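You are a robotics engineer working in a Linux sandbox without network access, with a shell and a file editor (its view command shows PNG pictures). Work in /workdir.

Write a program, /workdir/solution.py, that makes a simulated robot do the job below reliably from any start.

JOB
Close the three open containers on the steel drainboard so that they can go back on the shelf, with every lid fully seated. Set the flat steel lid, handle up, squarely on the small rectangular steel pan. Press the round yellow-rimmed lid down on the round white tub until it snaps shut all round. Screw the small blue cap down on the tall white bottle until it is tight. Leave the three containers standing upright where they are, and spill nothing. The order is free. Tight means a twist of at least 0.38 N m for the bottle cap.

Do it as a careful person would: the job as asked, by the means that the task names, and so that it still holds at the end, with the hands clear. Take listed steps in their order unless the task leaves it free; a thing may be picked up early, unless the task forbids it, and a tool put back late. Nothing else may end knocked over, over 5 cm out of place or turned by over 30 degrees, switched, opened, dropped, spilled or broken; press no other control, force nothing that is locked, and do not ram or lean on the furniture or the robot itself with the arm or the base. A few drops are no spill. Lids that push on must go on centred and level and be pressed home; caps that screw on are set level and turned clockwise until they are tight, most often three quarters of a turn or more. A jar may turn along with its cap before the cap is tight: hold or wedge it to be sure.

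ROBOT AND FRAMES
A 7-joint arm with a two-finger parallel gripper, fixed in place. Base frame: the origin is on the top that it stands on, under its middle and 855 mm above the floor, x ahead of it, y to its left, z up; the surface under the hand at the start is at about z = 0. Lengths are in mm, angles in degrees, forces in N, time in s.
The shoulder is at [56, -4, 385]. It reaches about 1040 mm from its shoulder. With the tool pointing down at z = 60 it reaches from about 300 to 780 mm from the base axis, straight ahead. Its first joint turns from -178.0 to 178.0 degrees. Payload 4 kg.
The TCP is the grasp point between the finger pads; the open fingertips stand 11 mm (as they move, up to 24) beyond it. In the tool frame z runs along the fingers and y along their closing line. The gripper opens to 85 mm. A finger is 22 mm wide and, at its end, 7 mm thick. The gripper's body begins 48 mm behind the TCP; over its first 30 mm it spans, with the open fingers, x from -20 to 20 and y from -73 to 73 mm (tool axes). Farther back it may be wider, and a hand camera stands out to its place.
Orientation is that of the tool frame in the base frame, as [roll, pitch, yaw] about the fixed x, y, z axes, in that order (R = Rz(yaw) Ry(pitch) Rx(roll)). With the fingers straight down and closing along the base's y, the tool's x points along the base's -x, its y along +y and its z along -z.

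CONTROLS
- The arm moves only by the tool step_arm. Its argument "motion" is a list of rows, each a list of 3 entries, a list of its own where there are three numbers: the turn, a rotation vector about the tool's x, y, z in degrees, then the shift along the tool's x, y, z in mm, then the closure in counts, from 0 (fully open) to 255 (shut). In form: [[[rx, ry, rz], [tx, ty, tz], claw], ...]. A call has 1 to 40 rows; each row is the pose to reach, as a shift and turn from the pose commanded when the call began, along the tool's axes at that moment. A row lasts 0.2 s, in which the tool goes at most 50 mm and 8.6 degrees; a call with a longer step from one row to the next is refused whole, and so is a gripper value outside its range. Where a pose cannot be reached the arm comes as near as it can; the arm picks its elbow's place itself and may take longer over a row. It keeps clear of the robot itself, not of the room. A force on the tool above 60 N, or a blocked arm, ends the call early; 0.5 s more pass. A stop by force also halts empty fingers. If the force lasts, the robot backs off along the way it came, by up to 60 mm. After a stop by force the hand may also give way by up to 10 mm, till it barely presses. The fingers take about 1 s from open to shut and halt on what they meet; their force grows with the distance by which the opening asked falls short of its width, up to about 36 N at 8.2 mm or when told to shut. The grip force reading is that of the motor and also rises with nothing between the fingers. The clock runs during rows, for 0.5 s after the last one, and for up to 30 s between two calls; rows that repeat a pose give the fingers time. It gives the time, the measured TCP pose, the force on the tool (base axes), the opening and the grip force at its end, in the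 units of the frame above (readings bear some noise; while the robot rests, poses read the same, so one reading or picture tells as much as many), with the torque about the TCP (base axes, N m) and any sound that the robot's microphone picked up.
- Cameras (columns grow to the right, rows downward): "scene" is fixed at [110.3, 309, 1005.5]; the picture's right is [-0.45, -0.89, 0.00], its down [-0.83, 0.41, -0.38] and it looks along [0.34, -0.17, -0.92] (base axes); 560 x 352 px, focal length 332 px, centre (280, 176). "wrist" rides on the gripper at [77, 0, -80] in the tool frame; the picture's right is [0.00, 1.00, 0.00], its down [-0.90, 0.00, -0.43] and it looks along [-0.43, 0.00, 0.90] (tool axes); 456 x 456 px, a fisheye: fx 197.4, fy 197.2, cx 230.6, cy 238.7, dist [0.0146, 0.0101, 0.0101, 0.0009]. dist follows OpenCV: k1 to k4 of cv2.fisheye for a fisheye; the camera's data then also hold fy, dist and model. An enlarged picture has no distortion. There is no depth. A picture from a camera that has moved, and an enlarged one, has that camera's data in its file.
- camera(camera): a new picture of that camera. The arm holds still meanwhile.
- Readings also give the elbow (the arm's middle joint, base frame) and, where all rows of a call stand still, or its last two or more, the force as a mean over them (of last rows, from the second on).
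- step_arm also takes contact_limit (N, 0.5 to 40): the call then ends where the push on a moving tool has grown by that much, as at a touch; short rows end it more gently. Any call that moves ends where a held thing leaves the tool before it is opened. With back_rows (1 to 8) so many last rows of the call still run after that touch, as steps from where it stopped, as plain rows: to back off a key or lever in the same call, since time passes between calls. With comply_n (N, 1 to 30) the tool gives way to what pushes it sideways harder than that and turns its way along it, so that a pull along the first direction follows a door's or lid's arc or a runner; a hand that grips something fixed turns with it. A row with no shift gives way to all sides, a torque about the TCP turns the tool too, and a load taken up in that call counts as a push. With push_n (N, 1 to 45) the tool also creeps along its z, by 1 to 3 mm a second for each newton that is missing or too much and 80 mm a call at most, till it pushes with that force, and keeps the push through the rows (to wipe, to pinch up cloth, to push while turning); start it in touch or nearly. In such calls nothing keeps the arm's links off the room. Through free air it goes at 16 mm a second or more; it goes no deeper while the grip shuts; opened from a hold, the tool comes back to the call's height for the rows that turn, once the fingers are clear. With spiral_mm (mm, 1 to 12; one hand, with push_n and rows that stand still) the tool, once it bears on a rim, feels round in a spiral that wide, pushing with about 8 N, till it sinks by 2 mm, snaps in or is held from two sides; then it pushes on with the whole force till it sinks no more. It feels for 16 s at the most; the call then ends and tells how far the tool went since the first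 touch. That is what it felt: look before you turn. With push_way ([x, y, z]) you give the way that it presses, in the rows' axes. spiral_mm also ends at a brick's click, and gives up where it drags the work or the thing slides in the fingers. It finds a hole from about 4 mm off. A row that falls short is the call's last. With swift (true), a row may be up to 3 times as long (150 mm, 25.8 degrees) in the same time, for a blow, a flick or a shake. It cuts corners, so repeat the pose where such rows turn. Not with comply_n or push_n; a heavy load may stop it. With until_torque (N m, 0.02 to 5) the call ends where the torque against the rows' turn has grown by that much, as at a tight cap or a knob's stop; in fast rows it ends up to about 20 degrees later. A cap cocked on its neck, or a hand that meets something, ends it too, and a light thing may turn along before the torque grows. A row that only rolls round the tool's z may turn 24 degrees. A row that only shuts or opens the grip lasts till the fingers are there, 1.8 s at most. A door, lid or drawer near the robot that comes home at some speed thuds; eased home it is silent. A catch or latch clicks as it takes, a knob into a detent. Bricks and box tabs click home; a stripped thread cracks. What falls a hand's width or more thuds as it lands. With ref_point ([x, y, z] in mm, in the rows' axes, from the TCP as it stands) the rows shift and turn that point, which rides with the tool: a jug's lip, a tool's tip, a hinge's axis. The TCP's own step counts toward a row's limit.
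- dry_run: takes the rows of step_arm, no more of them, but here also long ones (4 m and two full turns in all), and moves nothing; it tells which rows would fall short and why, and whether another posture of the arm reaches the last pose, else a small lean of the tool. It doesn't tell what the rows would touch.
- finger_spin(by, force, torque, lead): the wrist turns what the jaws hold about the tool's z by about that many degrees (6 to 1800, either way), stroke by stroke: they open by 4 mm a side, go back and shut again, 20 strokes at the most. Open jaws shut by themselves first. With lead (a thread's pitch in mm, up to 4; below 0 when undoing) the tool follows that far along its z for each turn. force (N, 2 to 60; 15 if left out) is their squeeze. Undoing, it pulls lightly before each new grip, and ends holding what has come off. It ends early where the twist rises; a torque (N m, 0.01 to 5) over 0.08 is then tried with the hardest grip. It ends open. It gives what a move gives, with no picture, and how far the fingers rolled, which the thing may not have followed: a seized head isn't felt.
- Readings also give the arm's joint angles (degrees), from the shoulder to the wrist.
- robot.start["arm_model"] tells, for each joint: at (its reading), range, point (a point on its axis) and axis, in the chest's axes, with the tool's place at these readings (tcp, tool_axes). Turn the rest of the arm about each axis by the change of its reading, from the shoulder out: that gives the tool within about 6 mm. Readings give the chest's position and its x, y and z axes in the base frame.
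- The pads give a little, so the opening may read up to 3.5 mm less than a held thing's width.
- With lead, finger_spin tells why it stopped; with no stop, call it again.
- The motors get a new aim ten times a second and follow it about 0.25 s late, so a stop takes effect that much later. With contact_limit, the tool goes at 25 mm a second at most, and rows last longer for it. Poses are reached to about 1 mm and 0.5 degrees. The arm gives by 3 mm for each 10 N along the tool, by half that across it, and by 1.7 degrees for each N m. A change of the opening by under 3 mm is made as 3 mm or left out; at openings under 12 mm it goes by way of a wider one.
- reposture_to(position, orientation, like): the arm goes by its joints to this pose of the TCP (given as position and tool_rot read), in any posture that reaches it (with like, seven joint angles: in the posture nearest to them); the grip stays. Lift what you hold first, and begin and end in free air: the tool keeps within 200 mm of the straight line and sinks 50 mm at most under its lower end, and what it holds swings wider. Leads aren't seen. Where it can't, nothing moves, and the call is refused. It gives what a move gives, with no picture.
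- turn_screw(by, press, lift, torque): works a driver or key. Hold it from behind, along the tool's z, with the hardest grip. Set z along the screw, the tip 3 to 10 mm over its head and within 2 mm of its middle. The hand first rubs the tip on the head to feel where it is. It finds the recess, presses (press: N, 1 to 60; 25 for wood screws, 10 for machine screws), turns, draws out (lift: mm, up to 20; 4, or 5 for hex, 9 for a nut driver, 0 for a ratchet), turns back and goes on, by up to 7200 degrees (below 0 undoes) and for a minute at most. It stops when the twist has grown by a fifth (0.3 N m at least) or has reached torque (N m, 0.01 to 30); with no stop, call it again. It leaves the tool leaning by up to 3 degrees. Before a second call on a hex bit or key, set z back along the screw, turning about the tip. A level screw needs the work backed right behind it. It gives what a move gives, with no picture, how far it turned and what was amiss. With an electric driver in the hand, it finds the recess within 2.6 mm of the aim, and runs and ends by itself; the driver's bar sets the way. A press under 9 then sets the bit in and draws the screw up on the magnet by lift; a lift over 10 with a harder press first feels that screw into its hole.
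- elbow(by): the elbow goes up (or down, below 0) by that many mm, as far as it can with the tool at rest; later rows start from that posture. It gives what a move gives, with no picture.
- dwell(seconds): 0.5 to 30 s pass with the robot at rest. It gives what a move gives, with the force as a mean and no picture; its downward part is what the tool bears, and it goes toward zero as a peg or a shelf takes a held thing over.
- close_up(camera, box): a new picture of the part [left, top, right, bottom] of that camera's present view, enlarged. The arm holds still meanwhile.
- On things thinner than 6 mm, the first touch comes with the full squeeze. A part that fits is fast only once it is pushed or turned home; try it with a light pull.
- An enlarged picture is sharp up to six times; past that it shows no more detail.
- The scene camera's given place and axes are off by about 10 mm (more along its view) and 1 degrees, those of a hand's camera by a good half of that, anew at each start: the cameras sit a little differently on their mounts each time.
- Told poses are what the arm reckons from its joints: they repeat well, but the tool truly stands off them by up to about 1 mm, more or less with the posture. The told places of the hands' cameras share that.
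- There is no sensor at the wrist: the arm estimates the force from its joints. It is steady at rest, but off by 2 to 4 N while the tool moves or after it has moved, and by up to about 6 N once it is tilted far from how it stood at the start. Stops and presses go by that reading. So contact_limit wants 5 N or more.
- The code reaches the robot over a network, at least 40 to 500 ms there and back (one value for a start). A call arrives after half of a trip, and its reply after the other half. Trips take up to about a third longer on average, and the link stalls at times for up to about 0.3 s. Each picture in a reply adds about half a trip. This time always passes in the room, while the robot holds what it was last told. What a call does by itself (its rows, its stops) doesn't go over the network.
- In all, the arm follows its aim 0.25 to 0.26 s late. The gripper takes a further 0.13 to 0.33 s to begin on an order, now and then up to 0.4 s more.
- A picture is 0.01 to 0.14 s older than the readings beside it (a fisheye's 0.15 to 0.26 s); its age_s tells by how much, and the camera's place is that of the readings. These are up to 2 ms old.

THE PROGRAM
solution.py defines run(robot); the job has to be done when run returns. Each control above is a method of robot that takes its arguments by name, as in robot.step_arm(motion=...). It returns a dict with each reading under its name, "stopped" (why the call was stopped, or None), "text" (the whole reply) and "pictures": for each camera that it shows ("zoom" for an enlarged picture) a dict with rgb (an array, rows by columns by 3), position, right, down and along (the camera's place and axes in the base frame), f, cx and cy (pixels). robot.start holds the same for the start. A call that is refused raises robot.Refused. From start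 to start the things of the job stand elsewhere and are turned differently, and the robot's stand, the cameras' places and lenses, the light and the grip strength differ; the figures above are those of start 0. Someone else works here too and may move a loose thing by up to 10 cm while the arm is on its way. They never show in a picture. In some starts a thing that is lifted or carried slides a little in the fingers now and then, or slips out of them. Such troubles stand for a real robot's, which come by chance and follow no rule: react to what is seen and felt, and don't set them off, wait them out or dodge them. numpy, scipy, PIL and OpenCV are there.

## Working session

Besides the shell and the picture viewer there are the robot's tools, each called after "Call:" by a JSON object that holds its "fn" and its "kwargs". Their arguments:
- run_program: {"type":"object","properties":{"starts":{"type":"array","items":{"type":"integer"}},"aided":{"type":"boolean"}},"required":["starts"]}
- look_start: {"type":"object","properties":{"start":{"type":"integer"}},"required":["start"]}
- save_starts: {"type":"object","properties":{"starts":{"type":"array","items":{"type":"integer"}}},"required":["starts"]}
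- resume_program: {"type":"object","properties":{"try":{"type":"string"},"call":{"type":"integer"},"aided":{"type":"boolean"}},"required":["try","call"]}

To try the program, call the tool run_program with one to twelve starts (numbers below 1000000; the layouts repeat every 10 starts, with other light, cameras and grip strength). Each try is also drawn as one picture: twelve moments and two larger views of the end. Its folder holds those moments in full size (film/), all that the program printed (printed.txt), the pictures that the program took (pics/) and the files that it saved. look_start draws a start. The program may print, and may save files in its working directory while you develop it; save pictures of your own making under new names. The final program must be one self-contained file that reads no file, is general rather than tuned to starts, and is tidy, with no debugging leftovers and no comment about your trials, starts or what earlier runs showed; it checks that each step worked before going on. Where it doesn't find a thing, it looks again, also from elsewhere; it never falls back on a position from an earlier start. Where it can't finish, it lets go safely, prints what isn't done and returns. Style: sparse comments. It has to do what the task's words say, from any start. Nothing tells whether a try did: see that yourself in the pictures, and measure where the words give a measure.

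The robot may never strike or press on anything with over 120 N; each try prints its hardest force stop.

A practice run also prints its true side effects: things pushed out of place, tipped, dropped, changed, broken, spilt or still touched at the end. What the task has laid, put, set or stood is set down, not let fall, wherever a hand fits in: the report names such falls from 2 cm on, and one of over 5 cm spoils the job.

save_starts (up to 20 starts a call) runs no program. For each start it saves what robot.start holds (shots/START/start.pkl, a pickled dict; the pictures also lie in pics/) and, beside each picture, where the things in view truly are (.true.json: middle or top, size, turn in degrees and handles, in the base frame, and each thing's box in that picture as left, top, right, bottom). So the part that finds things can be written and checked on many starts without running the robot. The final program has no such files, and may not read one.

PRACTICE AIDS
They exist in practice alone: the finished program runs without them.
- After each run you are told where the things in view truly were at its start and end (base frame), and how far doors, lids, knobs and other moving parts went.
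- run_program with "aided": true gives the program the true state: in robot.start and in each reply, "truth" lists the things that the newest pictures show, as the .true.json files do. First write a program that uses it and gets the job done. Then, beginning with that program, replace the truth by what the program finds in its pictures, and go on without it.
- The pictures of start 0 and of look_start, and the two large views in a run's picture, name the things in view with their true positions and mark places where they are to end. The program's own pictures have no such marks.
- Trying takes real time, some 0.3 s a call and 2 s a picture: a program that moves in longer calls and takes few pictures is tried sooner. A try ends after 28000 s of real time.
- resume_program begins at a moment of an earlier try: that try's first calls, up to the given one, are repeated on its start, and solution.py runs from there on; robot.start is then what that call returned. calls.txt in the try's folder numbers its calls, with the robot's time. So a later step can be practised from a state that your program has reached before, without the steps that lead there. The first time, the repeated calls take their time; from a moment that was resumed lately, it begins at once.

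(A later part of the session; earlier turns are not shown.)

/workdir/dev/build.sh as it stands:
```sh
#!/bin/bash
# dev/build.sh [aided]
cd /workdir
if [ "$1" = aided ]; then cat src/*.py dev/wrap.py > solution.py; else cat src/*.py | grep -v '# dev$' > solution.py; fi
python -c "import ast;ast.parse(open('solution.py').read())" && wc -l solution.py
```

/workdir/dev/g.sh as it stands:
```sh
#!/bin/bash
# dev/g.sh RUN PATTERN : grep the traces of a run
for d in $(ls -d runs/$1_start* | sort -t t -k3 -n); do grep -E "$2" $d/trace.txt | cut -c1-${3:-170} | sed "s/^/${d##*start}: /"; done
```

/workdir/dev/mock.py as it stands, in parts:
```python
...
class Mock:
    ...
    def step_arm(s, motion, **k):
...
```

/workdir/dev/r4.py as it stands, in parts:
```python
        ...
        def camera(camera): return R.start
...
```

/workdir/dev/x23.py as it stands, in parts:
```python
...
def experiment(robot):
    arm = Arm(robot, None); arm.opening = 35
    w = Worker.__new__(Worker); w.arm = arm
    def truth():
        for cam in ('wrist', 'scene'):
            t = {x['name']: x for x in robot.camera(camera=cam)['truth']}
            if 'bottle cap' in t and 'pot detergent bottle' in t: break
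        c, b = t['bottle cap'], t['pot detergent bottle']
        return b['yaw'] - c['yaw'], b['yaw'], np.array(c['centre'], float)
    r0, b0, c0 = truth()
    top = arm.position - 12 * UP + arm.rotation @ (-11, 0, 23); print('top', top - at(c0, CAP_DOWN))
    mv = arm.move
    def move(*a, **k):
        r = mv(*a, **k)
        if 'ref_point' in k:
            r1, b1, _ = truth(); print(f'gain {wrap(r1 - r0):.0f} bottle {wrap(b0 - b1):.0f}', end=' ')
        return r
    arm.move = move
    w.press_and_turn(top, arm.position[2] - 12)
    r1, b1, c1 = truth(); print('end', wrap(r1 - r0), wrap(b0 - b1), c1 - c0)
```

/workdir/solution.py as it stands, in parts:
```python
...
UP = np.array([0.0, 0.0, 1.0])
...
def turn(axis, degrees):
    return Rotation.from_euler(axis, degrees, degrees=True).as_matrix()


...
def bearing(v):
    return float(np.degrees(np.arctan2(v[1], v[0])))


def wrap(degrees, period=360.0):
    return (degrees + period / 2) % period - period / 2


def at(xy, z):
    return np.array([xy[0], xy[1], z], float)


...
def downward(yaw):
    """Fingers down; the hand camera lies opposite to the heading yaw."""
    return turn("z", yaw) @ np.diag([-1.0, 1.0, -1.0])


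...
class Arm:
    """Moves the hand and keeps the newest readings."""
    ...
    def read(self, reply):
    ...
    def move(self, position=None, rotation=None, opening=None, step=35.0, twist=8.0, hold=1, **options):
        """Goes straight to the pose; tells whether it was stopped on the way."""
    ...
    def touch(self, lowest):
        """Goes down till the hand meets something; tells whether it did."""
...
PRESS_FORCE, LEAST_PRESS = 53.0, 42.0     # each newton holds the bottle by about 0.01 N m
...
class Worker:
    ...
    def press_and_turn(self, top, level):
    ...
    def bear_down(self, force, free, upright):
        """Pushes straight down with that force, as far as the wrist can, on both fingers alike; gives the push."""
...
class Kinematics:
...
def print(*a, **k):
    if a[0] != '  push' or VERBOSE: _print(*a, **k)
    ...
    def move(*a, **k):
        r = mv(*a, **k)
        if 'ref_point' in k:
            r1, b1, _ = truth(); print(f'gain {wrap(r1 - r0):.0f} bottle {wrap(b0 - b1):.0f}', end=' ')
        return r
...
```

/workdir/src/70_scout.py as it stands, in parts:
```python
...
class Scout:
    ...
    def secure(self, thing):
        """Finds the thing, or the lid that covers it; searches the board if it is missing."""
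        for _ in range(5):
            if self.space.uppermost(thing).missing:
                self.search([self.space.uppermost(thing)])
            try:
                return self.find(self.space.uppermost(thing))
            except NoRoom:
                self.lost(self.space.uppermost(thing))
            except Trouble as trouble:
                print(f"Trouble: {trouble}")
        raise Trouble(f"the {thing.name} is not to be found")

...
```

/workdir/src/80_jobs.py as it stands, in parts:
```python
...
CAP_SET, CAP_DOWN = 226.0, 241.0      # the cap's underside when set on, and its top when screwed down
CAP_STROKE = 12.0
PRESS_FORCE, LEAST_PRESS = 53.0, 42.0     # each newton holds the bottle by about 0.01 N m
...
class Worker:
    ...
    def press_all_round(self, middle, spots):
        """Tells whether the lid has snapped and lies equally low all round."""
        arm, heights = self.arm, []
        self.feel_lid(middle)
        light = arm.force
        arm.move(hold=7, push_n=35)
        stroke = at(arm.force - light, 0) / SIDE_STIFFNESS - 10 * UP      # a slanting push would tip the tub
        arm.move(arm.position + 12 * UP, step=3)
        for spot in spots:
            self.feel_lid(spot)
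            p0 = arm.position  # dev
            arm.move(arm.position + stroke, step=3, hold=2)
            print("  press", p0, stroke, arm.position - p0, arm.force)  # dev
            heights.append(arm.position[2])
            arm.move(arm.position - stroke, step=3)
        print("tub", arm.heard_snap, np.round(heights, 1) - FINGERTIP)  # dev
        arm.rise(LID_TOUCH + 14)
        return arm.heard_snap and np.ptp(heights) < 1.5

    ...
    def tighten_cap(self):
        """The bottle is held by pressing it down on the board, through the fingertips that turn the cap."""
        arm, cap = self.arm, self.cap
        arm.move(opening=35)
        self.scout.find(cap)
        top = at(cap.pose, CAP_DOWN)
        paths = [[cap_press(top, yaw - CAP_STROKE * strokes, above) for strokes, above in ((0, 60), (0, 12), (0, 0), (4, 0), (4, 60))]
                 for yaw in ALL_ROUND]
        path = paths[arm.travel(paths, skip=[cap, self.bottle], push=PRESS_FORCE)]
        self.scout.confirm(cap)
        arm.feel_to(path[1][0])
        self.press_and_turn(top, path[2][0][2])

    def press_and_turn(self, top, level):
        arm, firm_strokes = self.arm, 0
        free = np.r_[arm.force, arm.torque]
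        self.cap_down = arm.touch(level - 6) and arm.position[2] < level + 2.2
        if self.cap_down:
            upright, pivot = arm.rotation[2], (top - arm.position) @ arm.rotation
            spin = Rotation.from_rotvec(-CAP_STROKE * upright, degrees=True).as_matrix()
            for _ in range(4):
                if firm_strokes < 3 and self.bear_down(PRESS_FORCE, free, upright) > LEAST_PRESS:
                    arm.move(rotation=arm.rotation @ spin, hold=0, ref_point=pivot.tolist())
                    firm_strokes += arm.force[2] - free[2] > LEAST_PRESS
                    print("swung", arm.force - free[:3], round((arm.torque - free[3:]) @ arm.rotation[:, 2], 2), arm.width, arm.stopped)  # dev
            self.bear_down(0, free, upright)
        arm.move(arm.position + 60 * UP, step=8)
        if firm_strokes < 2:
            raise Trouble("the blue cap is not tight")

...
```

View /workdir/runs/056_start41/film.png

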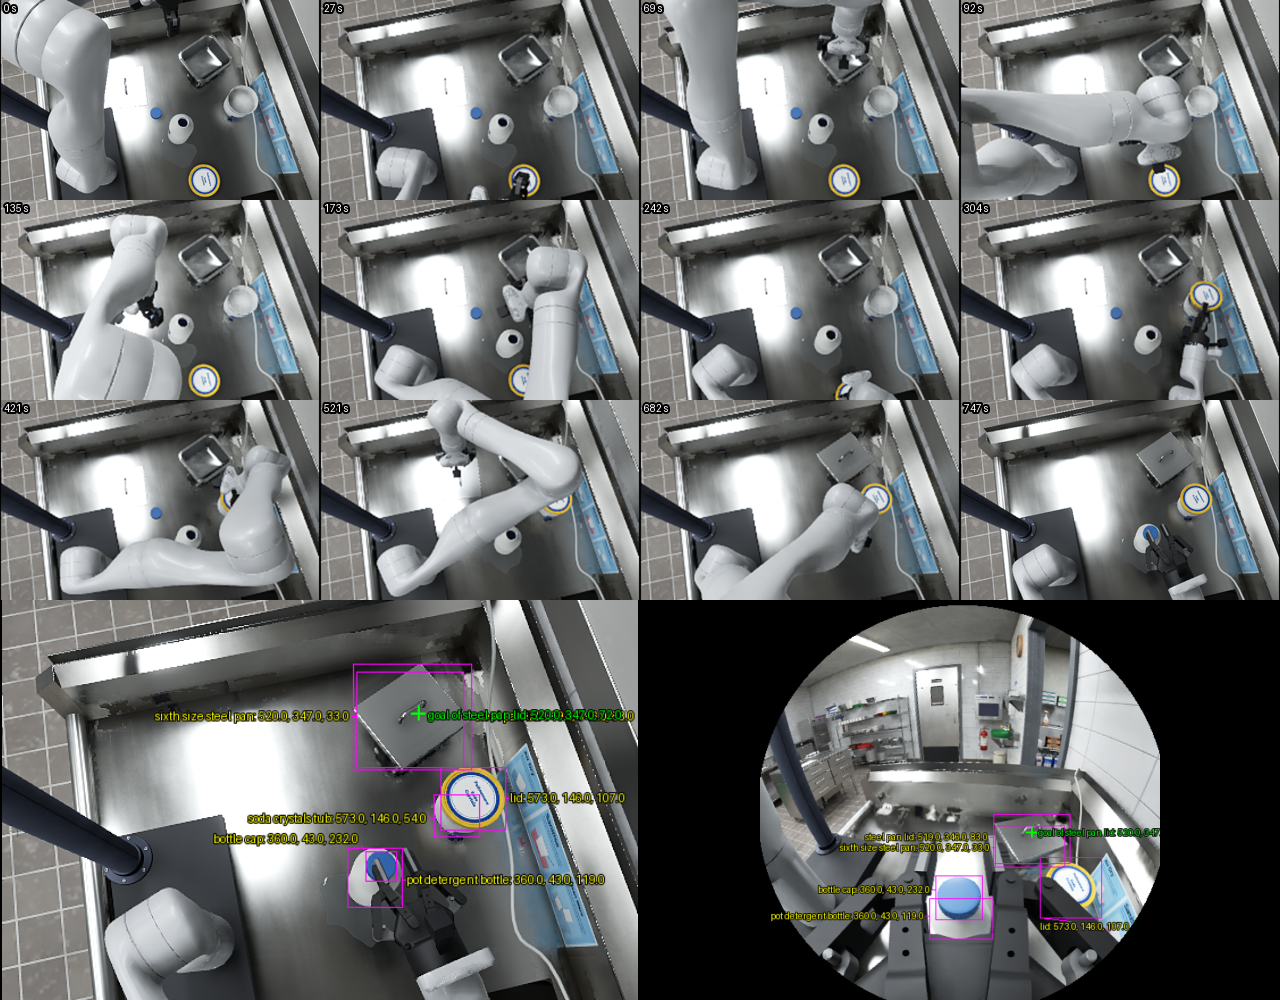

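```bash
cd /workdir
grep -E 'stroke|== |!! ' runs/045_start41/trace.txt | cut -c1-170; for r in 047 048 049; do dev/g.sh $r '^stroke' 100 | awk 'NR%2==0' ; done | head -40; cat dev/x3.py | head -50
```

```text
  !! moved pot detergent bottle [346.0, 81.0, 119.0] [364.0, 24.0, 119.0]
  !! moved pot detergent bottle [364.0, 24.0, 119.0] [361.0, 38.0, 119.0]
  == laid [  0.   0. 107.] tilt 0 tub moved [0. 0. 0.]
  !! moved soda crystals tub [597.0, 137.0, 54.0] [573.0, 146.0, 54.0]
  == set_cap: turned 0 cap [361.0, 38.0, 235.0] tilt 0 bottle [361.0, 38.0] yaw 115.0
stroke [ 0.4 -0.4 -1.5] [ 0.1 -0.5  0.1] 44.9
stroke [ 0.7 -0.1 -1.4] [-0.4  0.   0.2] 44.9
  == run_cap_down: turned 247 cap [361.0, 38.0, 232.0] tilt 0 bottle [361.0, 38.0] yaw 106.0
  !! moved pot detergent bottle [361.0, 38.0, 119.0] [358.0, 42.0, 119.0]
  == tighten_cap: turned 257 cap [358.0, 42.0, 232.0] tilt 0 bottle [358.0, 42.0] yaw 89.0
20: stroke [ 1.9 -0.6 -4.3] [-0.4  0.4 -0.1] 44.8
23: stroke [ 0.5 -0.1  0. ] [0.1 0.1 0.2] 44.4
24: stroke [ 1.3 -2.4 -2.5] [ 0.1 -0.   0.1] 44.5
26: stroke [ 1.2  1.2 -1.7] [-0.1 -0.2  0.3] 44.4
30: stroke [ 1.8  0.1 -2.9] [-0.3  0.3  0.2] 44.7
38: stroke [-0.5 -0.8 -0.6] [0.2 0.1 0.1] 44.9
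41: stroke [ 1.8  0.9 -0.8] [-0.  -0.1  0.2] 44.9
45: stroke [ 3.   0.4 -2.8] [-0.2  0.2  0. ] 44.4
49: stroke [-0.3 -3.2 -1.4] [-0.2  0.3  0. ] 44.9
1021: stroke [ 1.3  2.2 -3.9] [ 0.3  0.2 -0.1] 44.8
25: stroke [ 1.6 -0.4 -2.8] [ 0.2 -0.   0. ] 44.8
31: stroke [ 2.2  2.  -2.3] [ 0.1 -0.2  0.1] 44.8
32: stroke [ 1.9  1.4 -3.9] [-0.3  0.   0.2] 44.4
33: stroke [ 1.8  0.4 -3.5] [0.3 0.  0.1] 44.4
34: stroke [ 1.5 -0.1 -1.8] [ 0.1  0.4 -0.1] 44.4
35: stroke [ 0.7  1.9 -3.1] [-0.1  0.2  0.2] 44.9
37: stroke [ 1.   0.2 -3.6] [0.1 0.1 0.2] 44.5
39: stroke [ 0.4 -1.2 -0.9] [0.1 0.5 0.1] 44.9
1007: stroke [-0.1  1.3 -1.6] [0.1 0.1 0.3] 44.4
1008: stroke [-0.7  0.4 -2.3] [0.1 0.4 0.2] 44.8
1009: stroke [ 1.  -1.4 -1.4] [-0.1 -0.3  0.1] 44.5
1016: stroke [ 1.8  0.6 -2.2] [-0.1 -0.3  0.4] 44.4
25: stroke [ 1.2  1.  -2.9] [-0.   0.1  0.2] 44.5
34: stroke [ 0.4  0.7 -3.5] [ 0.2  0.4 -0.1] 44.4
1007: stroke [ 0.3  1.9 -2.4] [0.3 0.2 0.2] 43.9
1010: stroke [ 4.2  1.1 -3.1] [-0.1 -0.1  0.1] 44.8
1013: stroke [ 0.2 -0.8 -2.9] [0.1 0.1 0.1] 44.5
1014: stroke [ 2.8 -0.6 -2.4] [-0.1  0.4  0.3] 45.0
1015: stroke [ 1.1  0.  -2.4] [0.1 0.2 0.3] 44.8
1017: stroke [ 0.3  1.9 -3.7] [0.5 0.3 0.2] 44.4
1018: stroke [ 1.3 -0.6 -1.8] [-0.1  0.2  0.2] 44.9
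1022: stroke [ 1.2  0.2 -3.9] [-0.3  0.4  0.2] 44.4
1061: stroke [-0.6  2.  -1.9] [0.3 0.2 0. ] 44.5
def experiment(w, robot):
    arm, cap, bottle = w.arm, w.cap, w.bottle
    w.scout.find(bottle); w.set_cap(w.take_cap())
    height = cap.foot + CAP_GRIP - 2
    def paths():
        return [path + [(path[-1][0], path[-1][1] @ turn("z", a)) for a in (60, 120)] for path in descents(cap, (height + 30, height))]
    path = w.scout.approach(cap, paths, skip=[cap, bottle])
    arm.go(*path[1]); arm.go(*path[2], step=15)
    r0 = []
    def rel():
        c, b = TR(cap), TR(bottle, None); r = c['yaw'] - b['yaw']; r0.append(r)
        return f"turned {(r0[0] - r) % 360:.0f} bot {b['yaw']:.0f} {b['centre'][:2]} cap {c['yaw']:.0f} {c['centre']} w {arm.width} hand {bearing(arm.rotation[:, 0]):.0f}"
    def stroke(by, n, **k):
        out = []; t = _S['time']
        for _ in range(n):
            arm.move(rotation=arm.rotation @ turn('z', by), hold=0, **k); out.append(round(float(arm.torque[2]), 2))
        return out, round(_S['time'] - t, 1)
    arm.feel_to(path[3][0], rotation=path[3][1]); arm.move(opening=0, hold=2); G = _S['last']['grasp_force']; print('grip', G, arm.width, rel())
    axis, tool = arm.position, arm.rotation
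    for k in range(2):
        arm.move(hold=4, push_n=12); print('p12', stroke(115, 1, push_n=12, twist=20), arm.force, arm.position - axis, rel())
        arm.move(hold=4, push_n=1); arm.move(opening=60); b = TR(bottle)['centre']; arm.go(at(b, axis[2] - 1), tool, twist=20)
        arm.move(opening=0, hold=2)
    top = arm.position; P = min(44, 1.15 * G)
    arm.move(hold=12, push_n=P); print('pushed', P, arm.position - top, arm.force)
    for k in range(2):
        arm.move(arm.position + at(arm.force / 1.8, 0), hold=3, push_n=P); print('eased', arm.position - top, arm.force)
    arm.move(arm.position - 6 * UP, step=3, hold=1); print('more', arm.position - top, arm.force)
    print('B', stroke(48, 1, twist=23.9 + 0.05), arm.force, arm.position - top, rel())
    print('B2', stroke(23, 1, twist=23.9), arm.force, arm.position - top, rel())
    arm.move(hold=10, push_n=1); print('relieved', arm.position - top, arm.force); arm.move(opening=60)
    b = TR(bottle)['centre']
    arm.go(at(b, 280), tool); arm.move(opening=0); arm.touch(255); top = arm.position; print('touch', top, arm.force, rel())
    arm.move(hold=12, push_n=44); print('pushed', arm.position - top, arm.force)
    for k in range(2):
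        arm.move(arm.position + at(arm.force / 1.8, 0), hold=3, push_n=44); print('eased', arm.position - top, arm.force)
    print('A44', stroke(10, 4, twist=20), arm.force, arm.position - top, rel())
    arm.move(arm.position - 4 * UP, step=2, hold=1); print('more', arm.position - top, arm.force)
    print('A52', stroke(10, 4, twist=20), arm.force, arm.position - top, rel())
    arm.move(arm.position + 50 * UP, step=8); print('up', rel())
```

```bash
cd /workdir && cat > dev/x24.py <<'E'

np.set_printoptions(precision=2, suppress=True, linewidth=200)
class Kinematics:
    def __init__(self, start): pass
def run(robot):
    import traceback
    try: experiment(robot)
    except Exception: traceback.print_exc(file=__import__('sys').stdout)
def experiment(robot):
    arm = Arm(robot, None); arm.opening = 35
    def truth():
        for cam in ('wrist', 'scene'):
            t = {x['name']: x for x in robot.camera(camera=cam)['truth']}
            if 'bottle cap' in t and 'pot detergent bottle' in t: break
        c, b = t['bottle cap'], t['pot detergent bottle']
        return b['yaw'] - c['yaw'], b['yaw'], np.array(c['centre'], float)
    r0, b0, c0 = truth(); yaw = bearing(-arm.rotation[:, 2])
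    arm.move(arm.position + 70 * UP, opening=60); arm.move(at(c0, 320), downward(yaw), twist=5); arm.move(at(c0, 320), downward(yaw)); print(arm.position, arm.joints, arm.rotation[2])
    if arm.rotation[2, 2] > -0.99: return
    tool = arm.rotation
    for P in (3, 12, 22, 30):
        c = truth()[2]
        arm.move(at(c, 280), tool, twist=8); arm.move(at(c, 246), step=8); arm.move(at(c, 246))
        arm.move(rotation=arm.rotation @ turn('z', 3)); t0 = arm.torque[2]; f0 = arm.force
        r = robot.step_arm(motion=[[[0, 0, 0], [0, 0, 0], 255]] * 3); arm.read(r); arm.opening = 0; G = r['grasp_force']
        arm.move(hold=10, push_n=P); out = []
        for k in range(5):
            arm.move(rotation=arm.rotation @ turn('z', 8), hold=0, push_n=P); out.append(arm.torque[2])
        r1, b1, _ = truth()
        print('P', P, 'G', G, 'f', arm.force - f0, 't0', t0, np.array(out), 'z', arm.position[2], 'gain', wrap(r1 - r0), 'bottle', wrap(b0 - b1))
        arm.move(hold=8, push_n=1); arm.move(opening=60, hold=2)
E
cat src/*.py dev/x24.py > solution.py
```

```text
(no output)
```

Call:
{"fn": "resume_program", "kwargs": {"try": "045_start41", "call": 470, "aided": true}}

```text
start 41: the program ran to its end; ended at 807 s after 64 calls; force stops 0; side effects: none; picture: runs/059_start41/film.png
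truly, at the start (base frame, mm): steel pan lid middle [184.0, 315.0, 18.0], turned -96.0 degrees; sixth size steel pan middle [520.0, 347.0, 33.0], turned 23.0 degrees; soda crystals tub middle [597.0, 137.0, 54.0], turned 22.0 degrees; pot detergent bottle middle [346.0, 81.0, 119.0], turned -157.0 degrees; bottle cap middle [280.0, 180.0, 9.0], turned -90.0 degrees
truly, at the end (base frame, mm): steel pan lid middle [519.0, 346.0, 83.0], turned 23.0 degrees; sixth size steel pan middle [520.0, 347.0, 33.0], turned 23.0 degrees; soda crystals tub middle [573.0, 146.0, 54.0], turned 33.0 degrees; pot detergent bottle middle [357.0, 37.0, 119.0], turned -48.0 degrees; bottle cap middle [357.0, 37.0, 232.0], turned 155.0 degrees; lid middle [573.0, 146.0, 107.0], turned -78.0 degrees
[360.9  38.1 320.4] [-43.6  12.4 -58.7 116.5  12.5  57.7 113.5] [ 0. -0. -1.]
P 3 G 40.1 f [1.  1.7 0.1] t0 0.12 [0.09 0.12 0.07 0.03 0.04] z 247.0 gain 0.0 bottle 40.0
P 12 G 40.6 f [-1.5 -1.4  8.2] t0 0.17 [0.23 0.15 0.15 0.08 0.07] z 246.1 gain 2.0 bottle 78.0
P 22 G 40.7 f [-2.5 -1.  18.2] t0 0.08 [0.16 0.35 0.3  0.26 0.19] z 246.2 gain 4.0 bottle 116.0
P 30 G 41.7 f [-0.5 -1.2 26.8] t0 0.13 [0.3  0.33 0.35 0.42 0.44] z 246.1 gain 5.0 bottle 154.0
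```

Call:
{"fn": "resume_program", "kwargs": {"try": "049_start1061", "call": 419, "aided": true}}

```text
start 1061: the program ran to its end; ended at 760 s after 64 calls; force stops 0; side effects: none; picture: runs/060_start1061/film.png
truly, at the start (base frame, mm): steel pan lid middle [184.0, 315.0, 18.0], turned -96.0 degrees; sixth size steel pan middle [520.0, 347.0, 33.0], turned 23.0 degrees; soda crystals tub middle [597.0, 137.0, 54.0], turned 22.0 degrees; pot detergent bottle middle [346.0, 81.0, 119.0], turned -157.0 degrees
truly, at the end (base frame, mm): steel pan lid middle [519.0, 347.0, 83.0], turned 23.0 degrees; sixth size steel pan middle [520.0, 347.0, 33.0], turned 23.0 degrees; soda crystals tub middle [596.0, 134.0, 54.0], turned 23.0 degrees; pot detergent bottle middle [348.0, 84.0, 119.0], turned 44.0 degrees; bottle cap middle [348.0, 84.0, 232.0], turned -173.0 degrees; lid middle [596.0, 134.0, 106.0], turned -90.0 degrees
[344.6  83.1 319.9] [ 52.8   4.7  40.2 120.1  -4.   56.3 -70.8] [-0. -0. -1.]
P 3 G 38.9 f [-1.2 -0.9  3.8] t0 0.16 [0.19 0.22 0.09 0.14 0.17] z 246.3 gain 2.0 bottle 38.0
P 12 G 39.9 f [ 0.6  1.1 14.5] t0 0.09 [0.23 0.19 0.16 0.23 0.34] z 245.6 gain 5.0 bottle 75.0
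P 22 G 39.0 f [-2.4  0.2 26.4] t0 0.13 [0.34 0.34 0.24 0.31 0.26] z 246.2 gain 8.0 bottle 110.0
P 30 G 39.8 f [-1.7  2.1 31.5] t0 0.14 [0.28 0.48 0.37 0.36 0.41] z 245.7 gain 11.0 bottle 147.0
```

```bash
cd /workdir
python - <<'E'
s=open('/workdir/dev/x23.py').read()
s=s.replace("    w.press_and_turn(top, arm.position[2] - 12)\n","""    level = arm.position[2] - 12
    arm.move(opening=OPEN, hold=2)
    free = np.r_[arm.force, arm.torque]; arm.touch(level - 6)
    upright, pivot = arm.rotation[2], (top - arm.position) @ arm.rotation
    spin = Rotation.from_rotvec(-STROKE * upright, degrees=True).as_matrix()
    for _ in range(N):
        p = w.bear_down(PRESS_FORCE, free, upright)
        arm.move(rotation=arm.rotation @ spin, hold=0, ref_point=pivot.tolist(), **OPT)
        print(round(p), arm.force - free[:3], round((arm.torque - free[3:]) @ arm.rotation[:, 2], 2), arm.width, arm.stopped)
        if RESEAT and abs(arm.width - OPEN) > 3: w.bear_down(0, free, upright); print('  reseat', arm.width)
    w.bear_down(0, free, upright); arm.move(arm.position + 60 * UP, step=8)
""")
s+="OPEN, STROKE, N, RESEAT, OPT = 35, 8.5, 6, 1, dict(twist=8.55)\n"
open('/workdir/dev/x25.py','w').write(s)
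E
cat src/*.py dev/x25.py > solution.py
```

```text
(no output)
```

Call:
{"fn": "resume_program", "kwargs": {"try": "049_start1022", "call": 457, "aided": true}}

```text
start 1022: the program ran to its end; ended at 783 s after 37 calls; force stops 0; side effects: none; picture: runs/061_start1022/film.png
truly, at the start (base frame, mm): steel pan lid middle [244.0, 455.0, 18.0], turned -101.0 degrees; sixth size steel pan middle [564.0, 412.0, 33.0], turned 114.0 degrees; soda crystals tub middle [445.0, 181.0, 54.0], turned 57.0 degrees; pot detergent bottle middle [581.0, 68.0, 119.0], turned -91.0 degrees; left swing spout middle [573.0, -332.0, 201.0], turned to -38.0 degrees (shut -70.0, open 70.0); left mixer hot tap middle [635.0, -280.0, 158.0], turned to 0.0 degrees (shut 0.0, open 120.0)
truly, at the end (base frame, mm): steel pan lid middle [564.0, 410.0, 83.0], turned -66.0 degrees; sixth size steel pan middle [564.0, 412.0, 33.0], turned 114.0 degrees; soda crystals tub middle [445.0, 177.0, 54.0], turned 58.0 degrees; pot detergent bottle middle [583.0, 67.0, 119.0], turned -98.0 degrees; bottle cap middle [583.0, 67.0, 232.0], turned -69.0 degrees; lid middle [445.0, 177.0, 107.0], turned -77.0 degrees; left mixer hot tap middle [635.0, -280.0, 158.0], turned to 0.0 degrees (shut 0.0, open 120.0); left swing spout middle [573.0, -332.0, 201.0], turned to -38.0 degrees (shut -70.0, open 70.0)
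truly, parts that move: left swing spout turns from -70 (shut) to 70 (open) degrees: -38 at the start, -38 to -38 on the way, -38 at the end; left mixer hot tap turns from 0 (shut) to 120 (open) degrees: 0 at the start, 0 to 0 on the way, 0 at the end
top [-0.3 -0.3 -0.1]
gain 8 bottle 0 53 [-2.9  1.2 52.8] 0.02 36.0 None
gain 15 bottle 0 52 [-1.9  1.5 53.5] -0.01 30.0 None
  reseat 35.1
gain 15 bottle 1 52 [-2.2 -0.3 48.9] -0.06 33.6 None
gain 15 bottle 1 52 [-4.4  0.  49.8] -0.19 32.4 None
gain 15 bottle 2 50 [-4.7  1.9 44.9] 0.1 32.1 None
gain 15 bottle 2 45 [-4.2  0.6 42.9] -0.29 32.4 None
end 15.0 2.0 [1. 0. 0.]
```

```bash
cd /workdir; sed -i '$d' dev/x25.py; echo "OPEN, STROKE, N, RESEAT, OPT = 39, 12, 4, 0, {}" >> dev/x25.py; cat src/*.py dev/x25.py > solution.py
```

```text
(no output)
```

Call:
{"fn": "resume_program", "kwargs": {"try": "049_start1022", "call": 457, "aided": true}}

```text
start 1022: the program ran to its end; ended at 775 s after 28 calls; force stops 0; side effects: none; picture: runs/062_start1022/film.png
truly, at the start (base frame, mm): steel pan lid middle [244.0, 455.0, 18.0], turned -101.0 degrees; sixth size steel pan middle [564.0, 412.0, 33.0], turned 114.0 degrees; soda crystals tub middle [445.0, 181.0, 54.0], turned 57.0 degrees; pot detergent bottle middle [581.0, 68.0, 119.0], turned -91.0 degrees; left swing spout middle [573.0, -332.0, 201.0], turned to -38.0 degrees (shut -70.0, open 70.0); left mixer hot tap middle [635.0, -280.0, 158.0], turned to 0.0 degrees (shut 0.0, open 120.0)
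truly, at the end (base frame, mm): steel pan lid middle [564.0, 410.0, 83.0], turned -66.0 degrees; sixth size steel pan middle [564.0, 412.0, 33.0], turned 114.0 degrees; soda crystals tub middle [445.0, 177.0, 54.0], turned 58.0 degrees; pot detergent bottle middle [581.0, 66.0, 119.0], turned -100.0 degrees; bottle cap middle [581.0, 66.0, 232.0], turned -68.0 degrees; lid middle [445.0, 177.0, 107.0], turned -77.0 degrees; left mixer hot tap middle [635.0, -280.0, 158.0], turned to 0.0 degrees (shut 0.0, open 120.0); left swing spout middle [573.0, -332.0, 201.0], turned to -38.0 degrees (shut -70.0, open 70.0)
truly, parts that move: left swing spout turns from -70 (shut) to 70 (open) degrees: -38 at the start, -38 to -38 on the way, -38 at the end; left mixer hot tap turns from 0 (shut) to 120 (open) degrees: 0 at the start, 0 to 0 on the way, 0 at the end
top [-0.3 -0.3 -0.1]
gain 11 bottle 0 51 [-2.5  3.4 51.1] -0.06 32.7 None
gain 11 bottle 4 52 [-1.   1.6 51.7] 0.08 38.1 None
gain 11 bottle 4 52 [-3.2 -0.4 48.4] -0.13 37.5 None
gain 12 bottle 4 49 [-2.6 -0.1 43.3] -0.23 38.1 None
end 12.0 4.0 [-1. -1.  0.]
```

```bash
cd /workdir; sed -i '$d' dev/x25.py; echo "OPEN, STROKE, N, RESEAT, OPT = 35, 12, 4, 1, {}" >> dev/x25.py; cat src/*.py dev/x25.py > solution.py
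```

```text
(no output)
```

Call:
{"fn": "resume_program", "kwargs": {"try": "049_start1022", "call": 457, "aided": true}}

```text
start 1022: the program ran to its end; ended at 786 s after 37 calls; force stops 0; side effects: none; picture: runs/063_start1022/film.png
truly, at the start (base frame, mm): steel pan lid middle [244.0, 455.0, 18.0], turned -101.0 degrees; sixth size steel pan middle [564.0, 412.0, 33.0], turned 114.0 degrees; soda crystals tub middle [445.0, 181.0, 54.0], turned 57.0 degrees; pot detergent bottle middle [581.0, 68.0, 119.0], turned -91.0 degrees; left swing spout middle [573.0, -332.0, 201.0], turned to -38.0 degrees (shut -70.0, open 70.0); left mixer hot tap middle [635.0, -280.0, 158.0], turned to 0.0 degrees (shut 0.0, open 120.0)
truly, at the end (base frame, mm): steel pan lid middle [564.0, 410.0, 83.0], turned -66.0 degrees; sixth size steel pan middle [564.0, 412.0, 33.0], turned 114.0 degrees; soda crystals tub middle [445.0, 177.0, 54.0], turned 58.0 degrees; pot detergent bottle middle [582.0, 67.0, 119.0], turned -97.0 degrees; bottle cap middle [582.0, 67.0, 232.0], turned -68.0 degrees; lid middle [445.0, 177.0, 107.0], turned -77.0 degrees; left mixer hot tap middle [635.0, -280.0, 158.0], turned to 0.0 degrees (shut 0.0, open 120.0); left swing spout middle [573.0, -332.0, 201.0], turned to -38.0 degrees (shut -70.0, open 70.0)
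truly, parts that move: left swing spout turns from -70 (shut) to 70 (open) degrees: -38 at the start, -38 to -38 on the way, -38 at the end; left mixer hot tap turns from 0 (shut) to 120 (open) degrees: 0 at the start, 0 to 0 on the way, 0 at the end
top [-0.3 -0.3 -0.1]
gain 11 bottle 0 53 [-0.5  1.8 53.3] 0.29 31.2 None
  reseat 34.8
gain 14 bottle 1 52 [-4.2 -0.4 50.8] -0.26 33.3 None
gain 14 bottle 1 52 [-4.4  0.  48.9] 0.01 32.7 None
gain 15 bottle 1 49 [-3.3  1.7 43.4] -0.18 32.7 None
end 15.0 1.0 [0. 0. 0.]
```

```bash
cd /workdir && python - <<'E'
s=open('/workdir/src/80_jobs.py').read()
old=s[s.index("            for _ in range(4):\n                if firm_strokes < 3"):s.index("            self.bear_down(0, free, upright)\n        arm.move(arm.position + 60")]
new='''            for _ in range(5):
                if abs(arm.width - arm.opening) > 3:      # a finger has folded; it springs back when relieved
                    self.bear_down(0, free, upright)
                if self.bear_down(PRESS_FORCE, free, upright) > LEAST_PRESS:
                    arm.move(rotation=arm.rotation @ spin, twist=CAP_STROKE + 0.1, hold=0, ref_point=pivot.tolist())
                    firm_strokes += arm.force[2] - free[2] > LEAST_PRESS
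                    print("swung", arm.force - free[:3], round((arm.torque - free[3:]) @ arm.rotation[:, 2], 2), arm.width, arm.stopped)  # dev
                if firm_strokes == 4:
                    break
'''
s=s.replace(old,new).replace("CAP_STROKE = 12.0","CAP_STROKE = 8.4").replace("(0, 0), (4, 0), (4, 60))","(0, 0), (5, 0), (5, 60))")
open('/workdir/src/80_jobs.py','w').write(s)
E
for r in 048 049; do dev/g.sh $r 'snap|^tub|== laid|^slope|  press \[' 120; done | grep -v '^[0-9]*:   press' | head -90
```

```text
25:   == laid [ -0.5   0.9 110. ] tilt 3 tub moved [-0.9 -0.5  0. ]
25: slope [ 0.2 -0.2  0. ]
25:   [260] step_arm ['heard: snap'] None [551.1, 272.6, 133.9] 0.0
25: slope [ 0.1 -0.2  0. ]
25: tub True [109.7 109.8 110.  109.5]
31:   == laid [  0.   0. 107.] tilt 0 tub moved [-2.2 -0.1  0. ]
31:   [213] step_arm ['heard: snap'] None [637.7, 133.8, 149.9] 0.0
31: slope [-0.1  0.   0. ]
31: tub True [111.3 111.8 111.4 111.3]
32:   == laid [  0.   0. 110.] tilt 4 tub moved [-0.9 -0.5  0. ]
32: slope [-1.7 -1.6  0. ]
32:   [263] step_arm ['heard: snap'] None [543.3, 194.4, 136.2] 0.0
32: slope [ 0.  -0.1  0. ]
32: tub True [111.5 111.5 111.5 111.3]
33:   == laid [  1.2  -0.7 110. ] tilt 3 tub moved [-1.  -0.3  0. ]
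33: slope [-0.3  0.   0. ]
33:   [231] step_arm ['heard: snap'] None [429.2, 127.5, 134.3] 0.0
33: tub True [109.9 109.9 109.7 109.9]
34:   == laid [  0.   0. 110.] tilt 3 tub moved [-1.9 -0.5  0. ]
34: slope [ 1.4 -0.1  0. ]
34: slope [-0.1  0.1  0. ]
34:   [249] step_arm ['heard: snap'] None [417.9, 169.4, 134.2] 0.0
34: tub True [109.8 109.8 109.8 109.5]
35:   == laid [  1.  -1. 110.] tilt 4 tub moved [-3.  0.  0.]
35: slope [-2.5  0.5  0. ]
35:   [247] step_arm ['heard: snap'] None [554.4, 269.9, 172.8] 0.0
35: slope [0.1 0.  0. ]
35: tub True [111.  111.  111.  110.7]
37:   == laid [ -0.9  -0.5 107. ] tilt 0 tub moved [-2.7  0.7  0. ]
37:   [235] step_arm ['heard: snap'] None [558.0, 198.2, 149.0] 0.0
37: slope [-0.1 -0.1  0. ]
37: tub True [110.9 110.8 110.7 110.8]
39:   == laid [ -1.  -0. 107.] tilt 0 tub moved [-7. -0.  0.]
39:   [249] step_arm ['heard: snap'] None [361.8, -147.5, 150.3] 0.0
39: slope [-0.   0.1  0. ]
39: tub True [111.  111.1 111.1 110.9]
1007:   == laid [ 11.3   1.4 110. ] tilt 6 tub moved [-12.   -0.7   0. ]
1007: slope [-2.2  0.8  0. ]
1007: slope [-1.8  0.8  0. ]
1007: slope [-1.6  1.2  0. ]
1007: slope [-2.  1.  0.]
1007: slope [-1.9  1.   0. ]
1007: slope [-1.2  1.4  0. ]
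1007:   [418] step_arm ['heard: snap'] None [514.9, 205.9, 174.1] 0.0
1007: Trouble: the yellow lid does not snap shut
1007: slope [0.1 0.1 0. ]
1007: tub True [111.3 111.6 111.3 111.4]
1008:   == laid [  0.   0. 107.] tilt 0 tub moved [-1. -0.  0.]
1008:   [232] step_arm ['heard: snap'] None [497.8, -178.4, 150.0] 0.0
1008: slope [-0.   0.1  0. ]
1008: tub True [110.8 111.1 110.8 111. ]
1009:   == laid [ -1.   1. 107.] tilt 0 tub moved [0. 0. 0.]
1009: slope [0.1 0.2 0. ]
1009:   [267] step_arm ['heard: snap'] None [385.4, -191.7, 134.4] 0.0
1009: tub True [110.  109.9 109.7 109.9]
1016:   == laid [  1.    0.3 110. ] tilt 3 tub moved [-3.4  1.1  0. ]
1016: slope [0.3 0.3 0. ]
1016:   [268] step_arm ['heard: snap'] None [445.6, 284.5, 134.1] 0.0
1016: tub True [109.7 110.1 109.9 109.8]
25:   == laid [  1.   1. 110.] tilt 3 tub moved [-2. -1.  0.]
25: slope [-2.5 -0.5  0. ]
25:   [231] step_arm ['heard: snap'] None [556.2, 272.9, 170.3] 0.0
25: slope [-0.  -0.1  0. ]
25: tub True [111.2 110.8 110.9]
34:   == laid [  1.9   0.5 110. ] tilt 4 tub moved [-1.9 -0.5  0. ]
34: slope [-0.   1.3  0. ]
34:   [220] step_arm ['heard: snap'] stopped in row 16: the force on the tool changed by as much as was asked; the commanded
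34: slope [-0.  0.  0.]
34: tub True [111.  111.1 111. ]
1007:   == laid [  0.   0. 107.] tilt 0 tub moved [-9.2  0.7  0. ]
1007: slope [0.  0.1 0. ]
1007:   [228] step_arm ['heard: snap'] None [514.0, 211.3, 134.6] 0.0
1007: tub True [110.2 110.4 110.4]
1010:   == laid [  2.   0. 110.] tilt 4 tub moved [-4. -1.  0.]
1010: slope [ 0.8 -0.1  0. ]
1010:   [224] step_arm ['heard: snap'] None [387.8, 173.4, 134.1] 0.0
1010: tub True [109.9 110.1 109.9]
1013:   == laid [  0.   0. 107.] tilt 0 tub moved [-2.2  0.4  0. ]
1013: slope [-0.1  0.1  0. ]
1013:   [244] step_arm ['heard: snap'] None [427.2, 126.9, 134.4] 0.0
1013: tub True [110.1 110.1 110.1]
1014:   == laid [  1.    0.3 110. ] tilt 3 tub moved [-4.1 -0.1  0. ]
1014: slope [-2.3 -0.2  0. ]
1014: slope [0.1 0.1 0. ]
1014:   [281] step_arm ['heard: snap'] None [406.5, 255.1, 134.2] 0.0
1014: tub True [110.2 109.9 110.1]
1015:   == laid [  1.  -0. 107.] tilt 0 tub moved [-2.  0.  0.]
1015:   [195] step_arm ['heard: snap'] None [528.0, 305.4, 149.8] 0.0
1015: slope [-0.  -0.2  0. ]
1015: tub True [110.4 110.2 110.6]
```

```bash
cd /workdir && dev/g.sh 049 '  press \[' 130 | head -48
```

```text
25:   press [548.9 269.8 135.7] [ 0.2  0.3 -0.6] [-6.3 -6.5 28.8]
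25:   press [590.3 270.4 136. ] [ -3.2  -2.5 -10. ] [-0.4 -0.2 -0.4] [ 3.   0.3 14.5]
25:   press [527.5 306.5 135.6] [ -3.2  -2.5 -10. ] [-0.3 -0.1 -0.4] [ 3.4 -0.1 16.4]
25:   press [528.2 233.6 135.7] [ -3.2  -2.5 -10. ] [-0.3 -0.1 -0.4] [ 3.  -0.4 16.4]
34:   press [417.2 170.  136.1] [ 0.   0.2 -0.5] [-7.6 -4.  30.3]
34:   press [459.6 169.9 135.9] [ -2.4  -1.3 -10. ] [-0.1  0.  -0.5] [-3.   1.7 21.1]
34:   press [396.3 206.6 136. ] [ -2.4  -1.3 -10. ] [-0.2 -0.1 -0.5] [-0.2 -0.1 22.2]
34:   press [396.3 133.6 136.2] [ -2.4  -1.3 -10. ] [-0.2 -0.2 -0.8] [-2.8  0.  23.7]
1007:   press [514.  210.9 136.3] [ 0.   0.4 -1.7] [-4.  -2.4 29.6]
1007:   press [555.1 210.2 135. ] [ -2.3  -0.9 -10. ] [ 0.1 -0.1 -0.4] [-2.5 -2.3 19.4]
1007:   press [491.9 246.3 135.3] [ -2.3  -0.9 -10. ] [-0.1  0.  -0.5] [ 0.1 -4.  21.5]
1007:   press [492.  174.1 135.3] [ -2.3  -0.9 -10. ] [-0.1 -0.2 -0.5] [-0.1 -1.8 22. ]
1010:   press [387.5 173.3 136.1] [ 0.3  0.1 -2. ] [-4.3 -3.6 29.5]
1010:   press [429.2 173.3 134.8] [ -2.   -1.2 -10. ] [ 0.   0.  -0.5] [-1.7 -0.8 22.3]
1010:   press [366. 210. 135.] [ -2.   -1.2 -10. ] [-0.2  0.  -0.5] [-0.  -0.9 22.5]
1010:   press [365.5 136.7 135.2] [ -2.   -1.2 -10. ] [-0.1  0.  -0.9] [-0.4 -1.4 21.9]
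1013:   press [427.  126.8 136. ] [ 0.2  0.1 -1.6] [-5.7 -0.6 29.1]
1013:   press [469.1 126.8 135. ] [ -2.2  -0.4 -10. ] [ 0.   0.  -0.5] [-2.4 -0.5 19.5]
1013:   press [406.3 162.7 135. ] [ -2.2  -0.4 -10. ] [-0.2  0.1 -0.5] [-0.9 -1.4 20.9]
1013:   press [406.1  90.1 135. ] [ -2.2  -0.4 -10. ] [-0.2 -0.1 -0.5] [ 0.5 -0.6 21.6]
1014:   press [406.2 254.8 136. ] [ 0.3  0.3 -1.8] [-3.5 -6.8 29.4]
1014:   press [448.8 254.2 135.1] [ -1.9  -2.1 -10. ] [-0.1 -0.1 -0.5] [ 0.8 -1.6 21.2]
1014:   press [386.1 292.2 134.8] [ -1.9  -2.1 -10. ] [-0.3  0.  -0.5] [ 1.5 -1.6 20.9]
1014:   press [385.3 219.  135. ] [ -1.9  -2.1 -10. ] [-0.2 -0.1 -0.5] [ 0.4 -1.8 23.9]
1015:   press [549.3 270.1 135.2] [ 0.4  0.1 -0.7] [-5.8 -6.2 28.3]
1015:   press [590.7 268.6 135.1] [ -3.2  -2.4 -10. ] [-0.2 -0.1 -0.3] [ 1.2 -0.1 15.4]
1015:   press [528.9 305.9 135. ] [ -3.2  -2.4 -10. ] [-0.3 -0.1 -0.4] [ 1.5  0.1 17.1]
1015:   press [528.6 232.2 135.4] [ -3.2  -2.4 -10. ] [-0.3 -0.2 -0.4] [ 1.9  1.4 16.8]
1017:   press [518.4 201.3 136.2] [ 0.2  0.  -1.9] [-5.7 -4.8 28.6]
1017:   press [560.  201.4 134.8] [ -2.4  -1.9 -10. ] [-0.1 -0.2 -0.4] [ 0.2 -2.7 16.3]
1017:   press [496.5 237.6 134.9] [ -2.4  -1.9 -10. ] [-0.2 -0.1 -0.4] [-0.8 -4.3 17.5]
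1017:   press [497.  164.3 134.9] [ -2.4  -1.9 -10. ] [-0.2 -0.1 -0.5] [-0.2 -3.5 18.3]
1018:   press [ 457.4 -180.7  136.2] [ 0.1  0.  -0.8] [-8.   2.6 29.9]
1018:   press [ 498.5 -180.4  136. ] [ -3.2   0.7 -10. ] [-0.1  0.1 -0.4] [-0.8 -0.4 19.2]
1018:   press [ 435.8 -143.9  136.1] [ -3.2   0.7 -10. ] [-0.2  0.2 -0.5] [ 0.4 -0.2 20.6]
1018:   press [ 435.7 -216.8  135.9] [ -3.2   0.7 -10. ] [-0.2  0.1 -0.5] [-0.4  0.4 20.9]
1022:   press [445.7 176.5 136. ] [ 0.2  0.2 -0.7] [-7.8 -2.  29.8]
1022:   press [487.4 177.3 135.8] [ -2.5  -1.8 -10. ] [-0.1 -0.1 -0.4] [-1.6 -0.6 20.5]
1022:   press [424.1 213.2 135.8] [ -2.5  -1.8 -10. ] [-0.1  0.  -0.5] [-1.9  0.7 21.8]
1022:   press [424.7 140.3 136.1] [ -2.5  -1.8 -10. ] [-0.2 -0.1 -0.5] [-0.8  0.8 22.9]
1061:   press [596.  134.3 136.2] [ 0.5  0.3 -1.8] [-9.5 -2.6 28. ]
1061:   press [637.7 134.2 134.9] [ -3.6  -0.8 -10. ] [-0.2  0.  -0.4] [ 1.  -0.1 13.9]
1061:   press [574.3 169.6 134.9] [ -3.6  -0.8 -10. ] [-0.2  0.1 -0.4] [-1.3 -1.4 16.8]
1061:   press [574.6  97.5 135. ] [ -3.6  -0.8 -10. ] [-0.3 -0.1 -0.5] [-1.1 -2.6 16.1]
```

```bash
cd /workdir && sed -i 's/arm.move(hold=7, push_n=35)/arm.move(hold=9, push_n=36)/; s#SIDE_STIFFNESS - 10 \* UP#SIDE_STIFFNESS - 14 * UP#' src/80_jobs.py && python - <<'E'
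s=open('/workdir/src/80_jobs.py').read()
s=s.replace("        arm.move(arm.position + 12 * UP, step=3)\n        for spot in spots:","        arm.move(arm.position - stroke, step=3)\n        for spot in spots:")
open('/workdir/src/80_jobs.py','w').write(s)
E
sed -n '/def press_all_round/,/return arm.heard/p' src/80_jobs.py; dev/build.sh aided
```

```text
    def press_all_round(self, middle, spots):
        """Tells whether the lid has snapped and lies equally low all round."""
        arm, heights = self.arm, []
        self.feel_lid(middle)
        light = arm.force
        arm.move(hold=9, push_n=36)
        stroke = at(arm.force - light, 0) / SIDE_STIFFNESS - 14 * UP      # a slanting push would tip the tub
        arm.move(arm.position - stroke, step=3)
        for spot in spots:
            self.feel_lid(spot)
            p0 = arm.position  # dev
            arm.move(arm.position + stroke, step=3, hold=2)
            print("  press", p0, stroke, arm.position - p0, arm.force)  # dev
            heights.append(arm.position[2])
            arm.move(arm.position - stroke, step=3)
        print("tub", arm.heard_snap, np.round(heights, 1) - FINGERTIP)  # dev
        arm.rise(LID_TOUCH + 14)
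        return arm.heard_snap and np.ptp(heights) < 1.5
1603 solution.py
```

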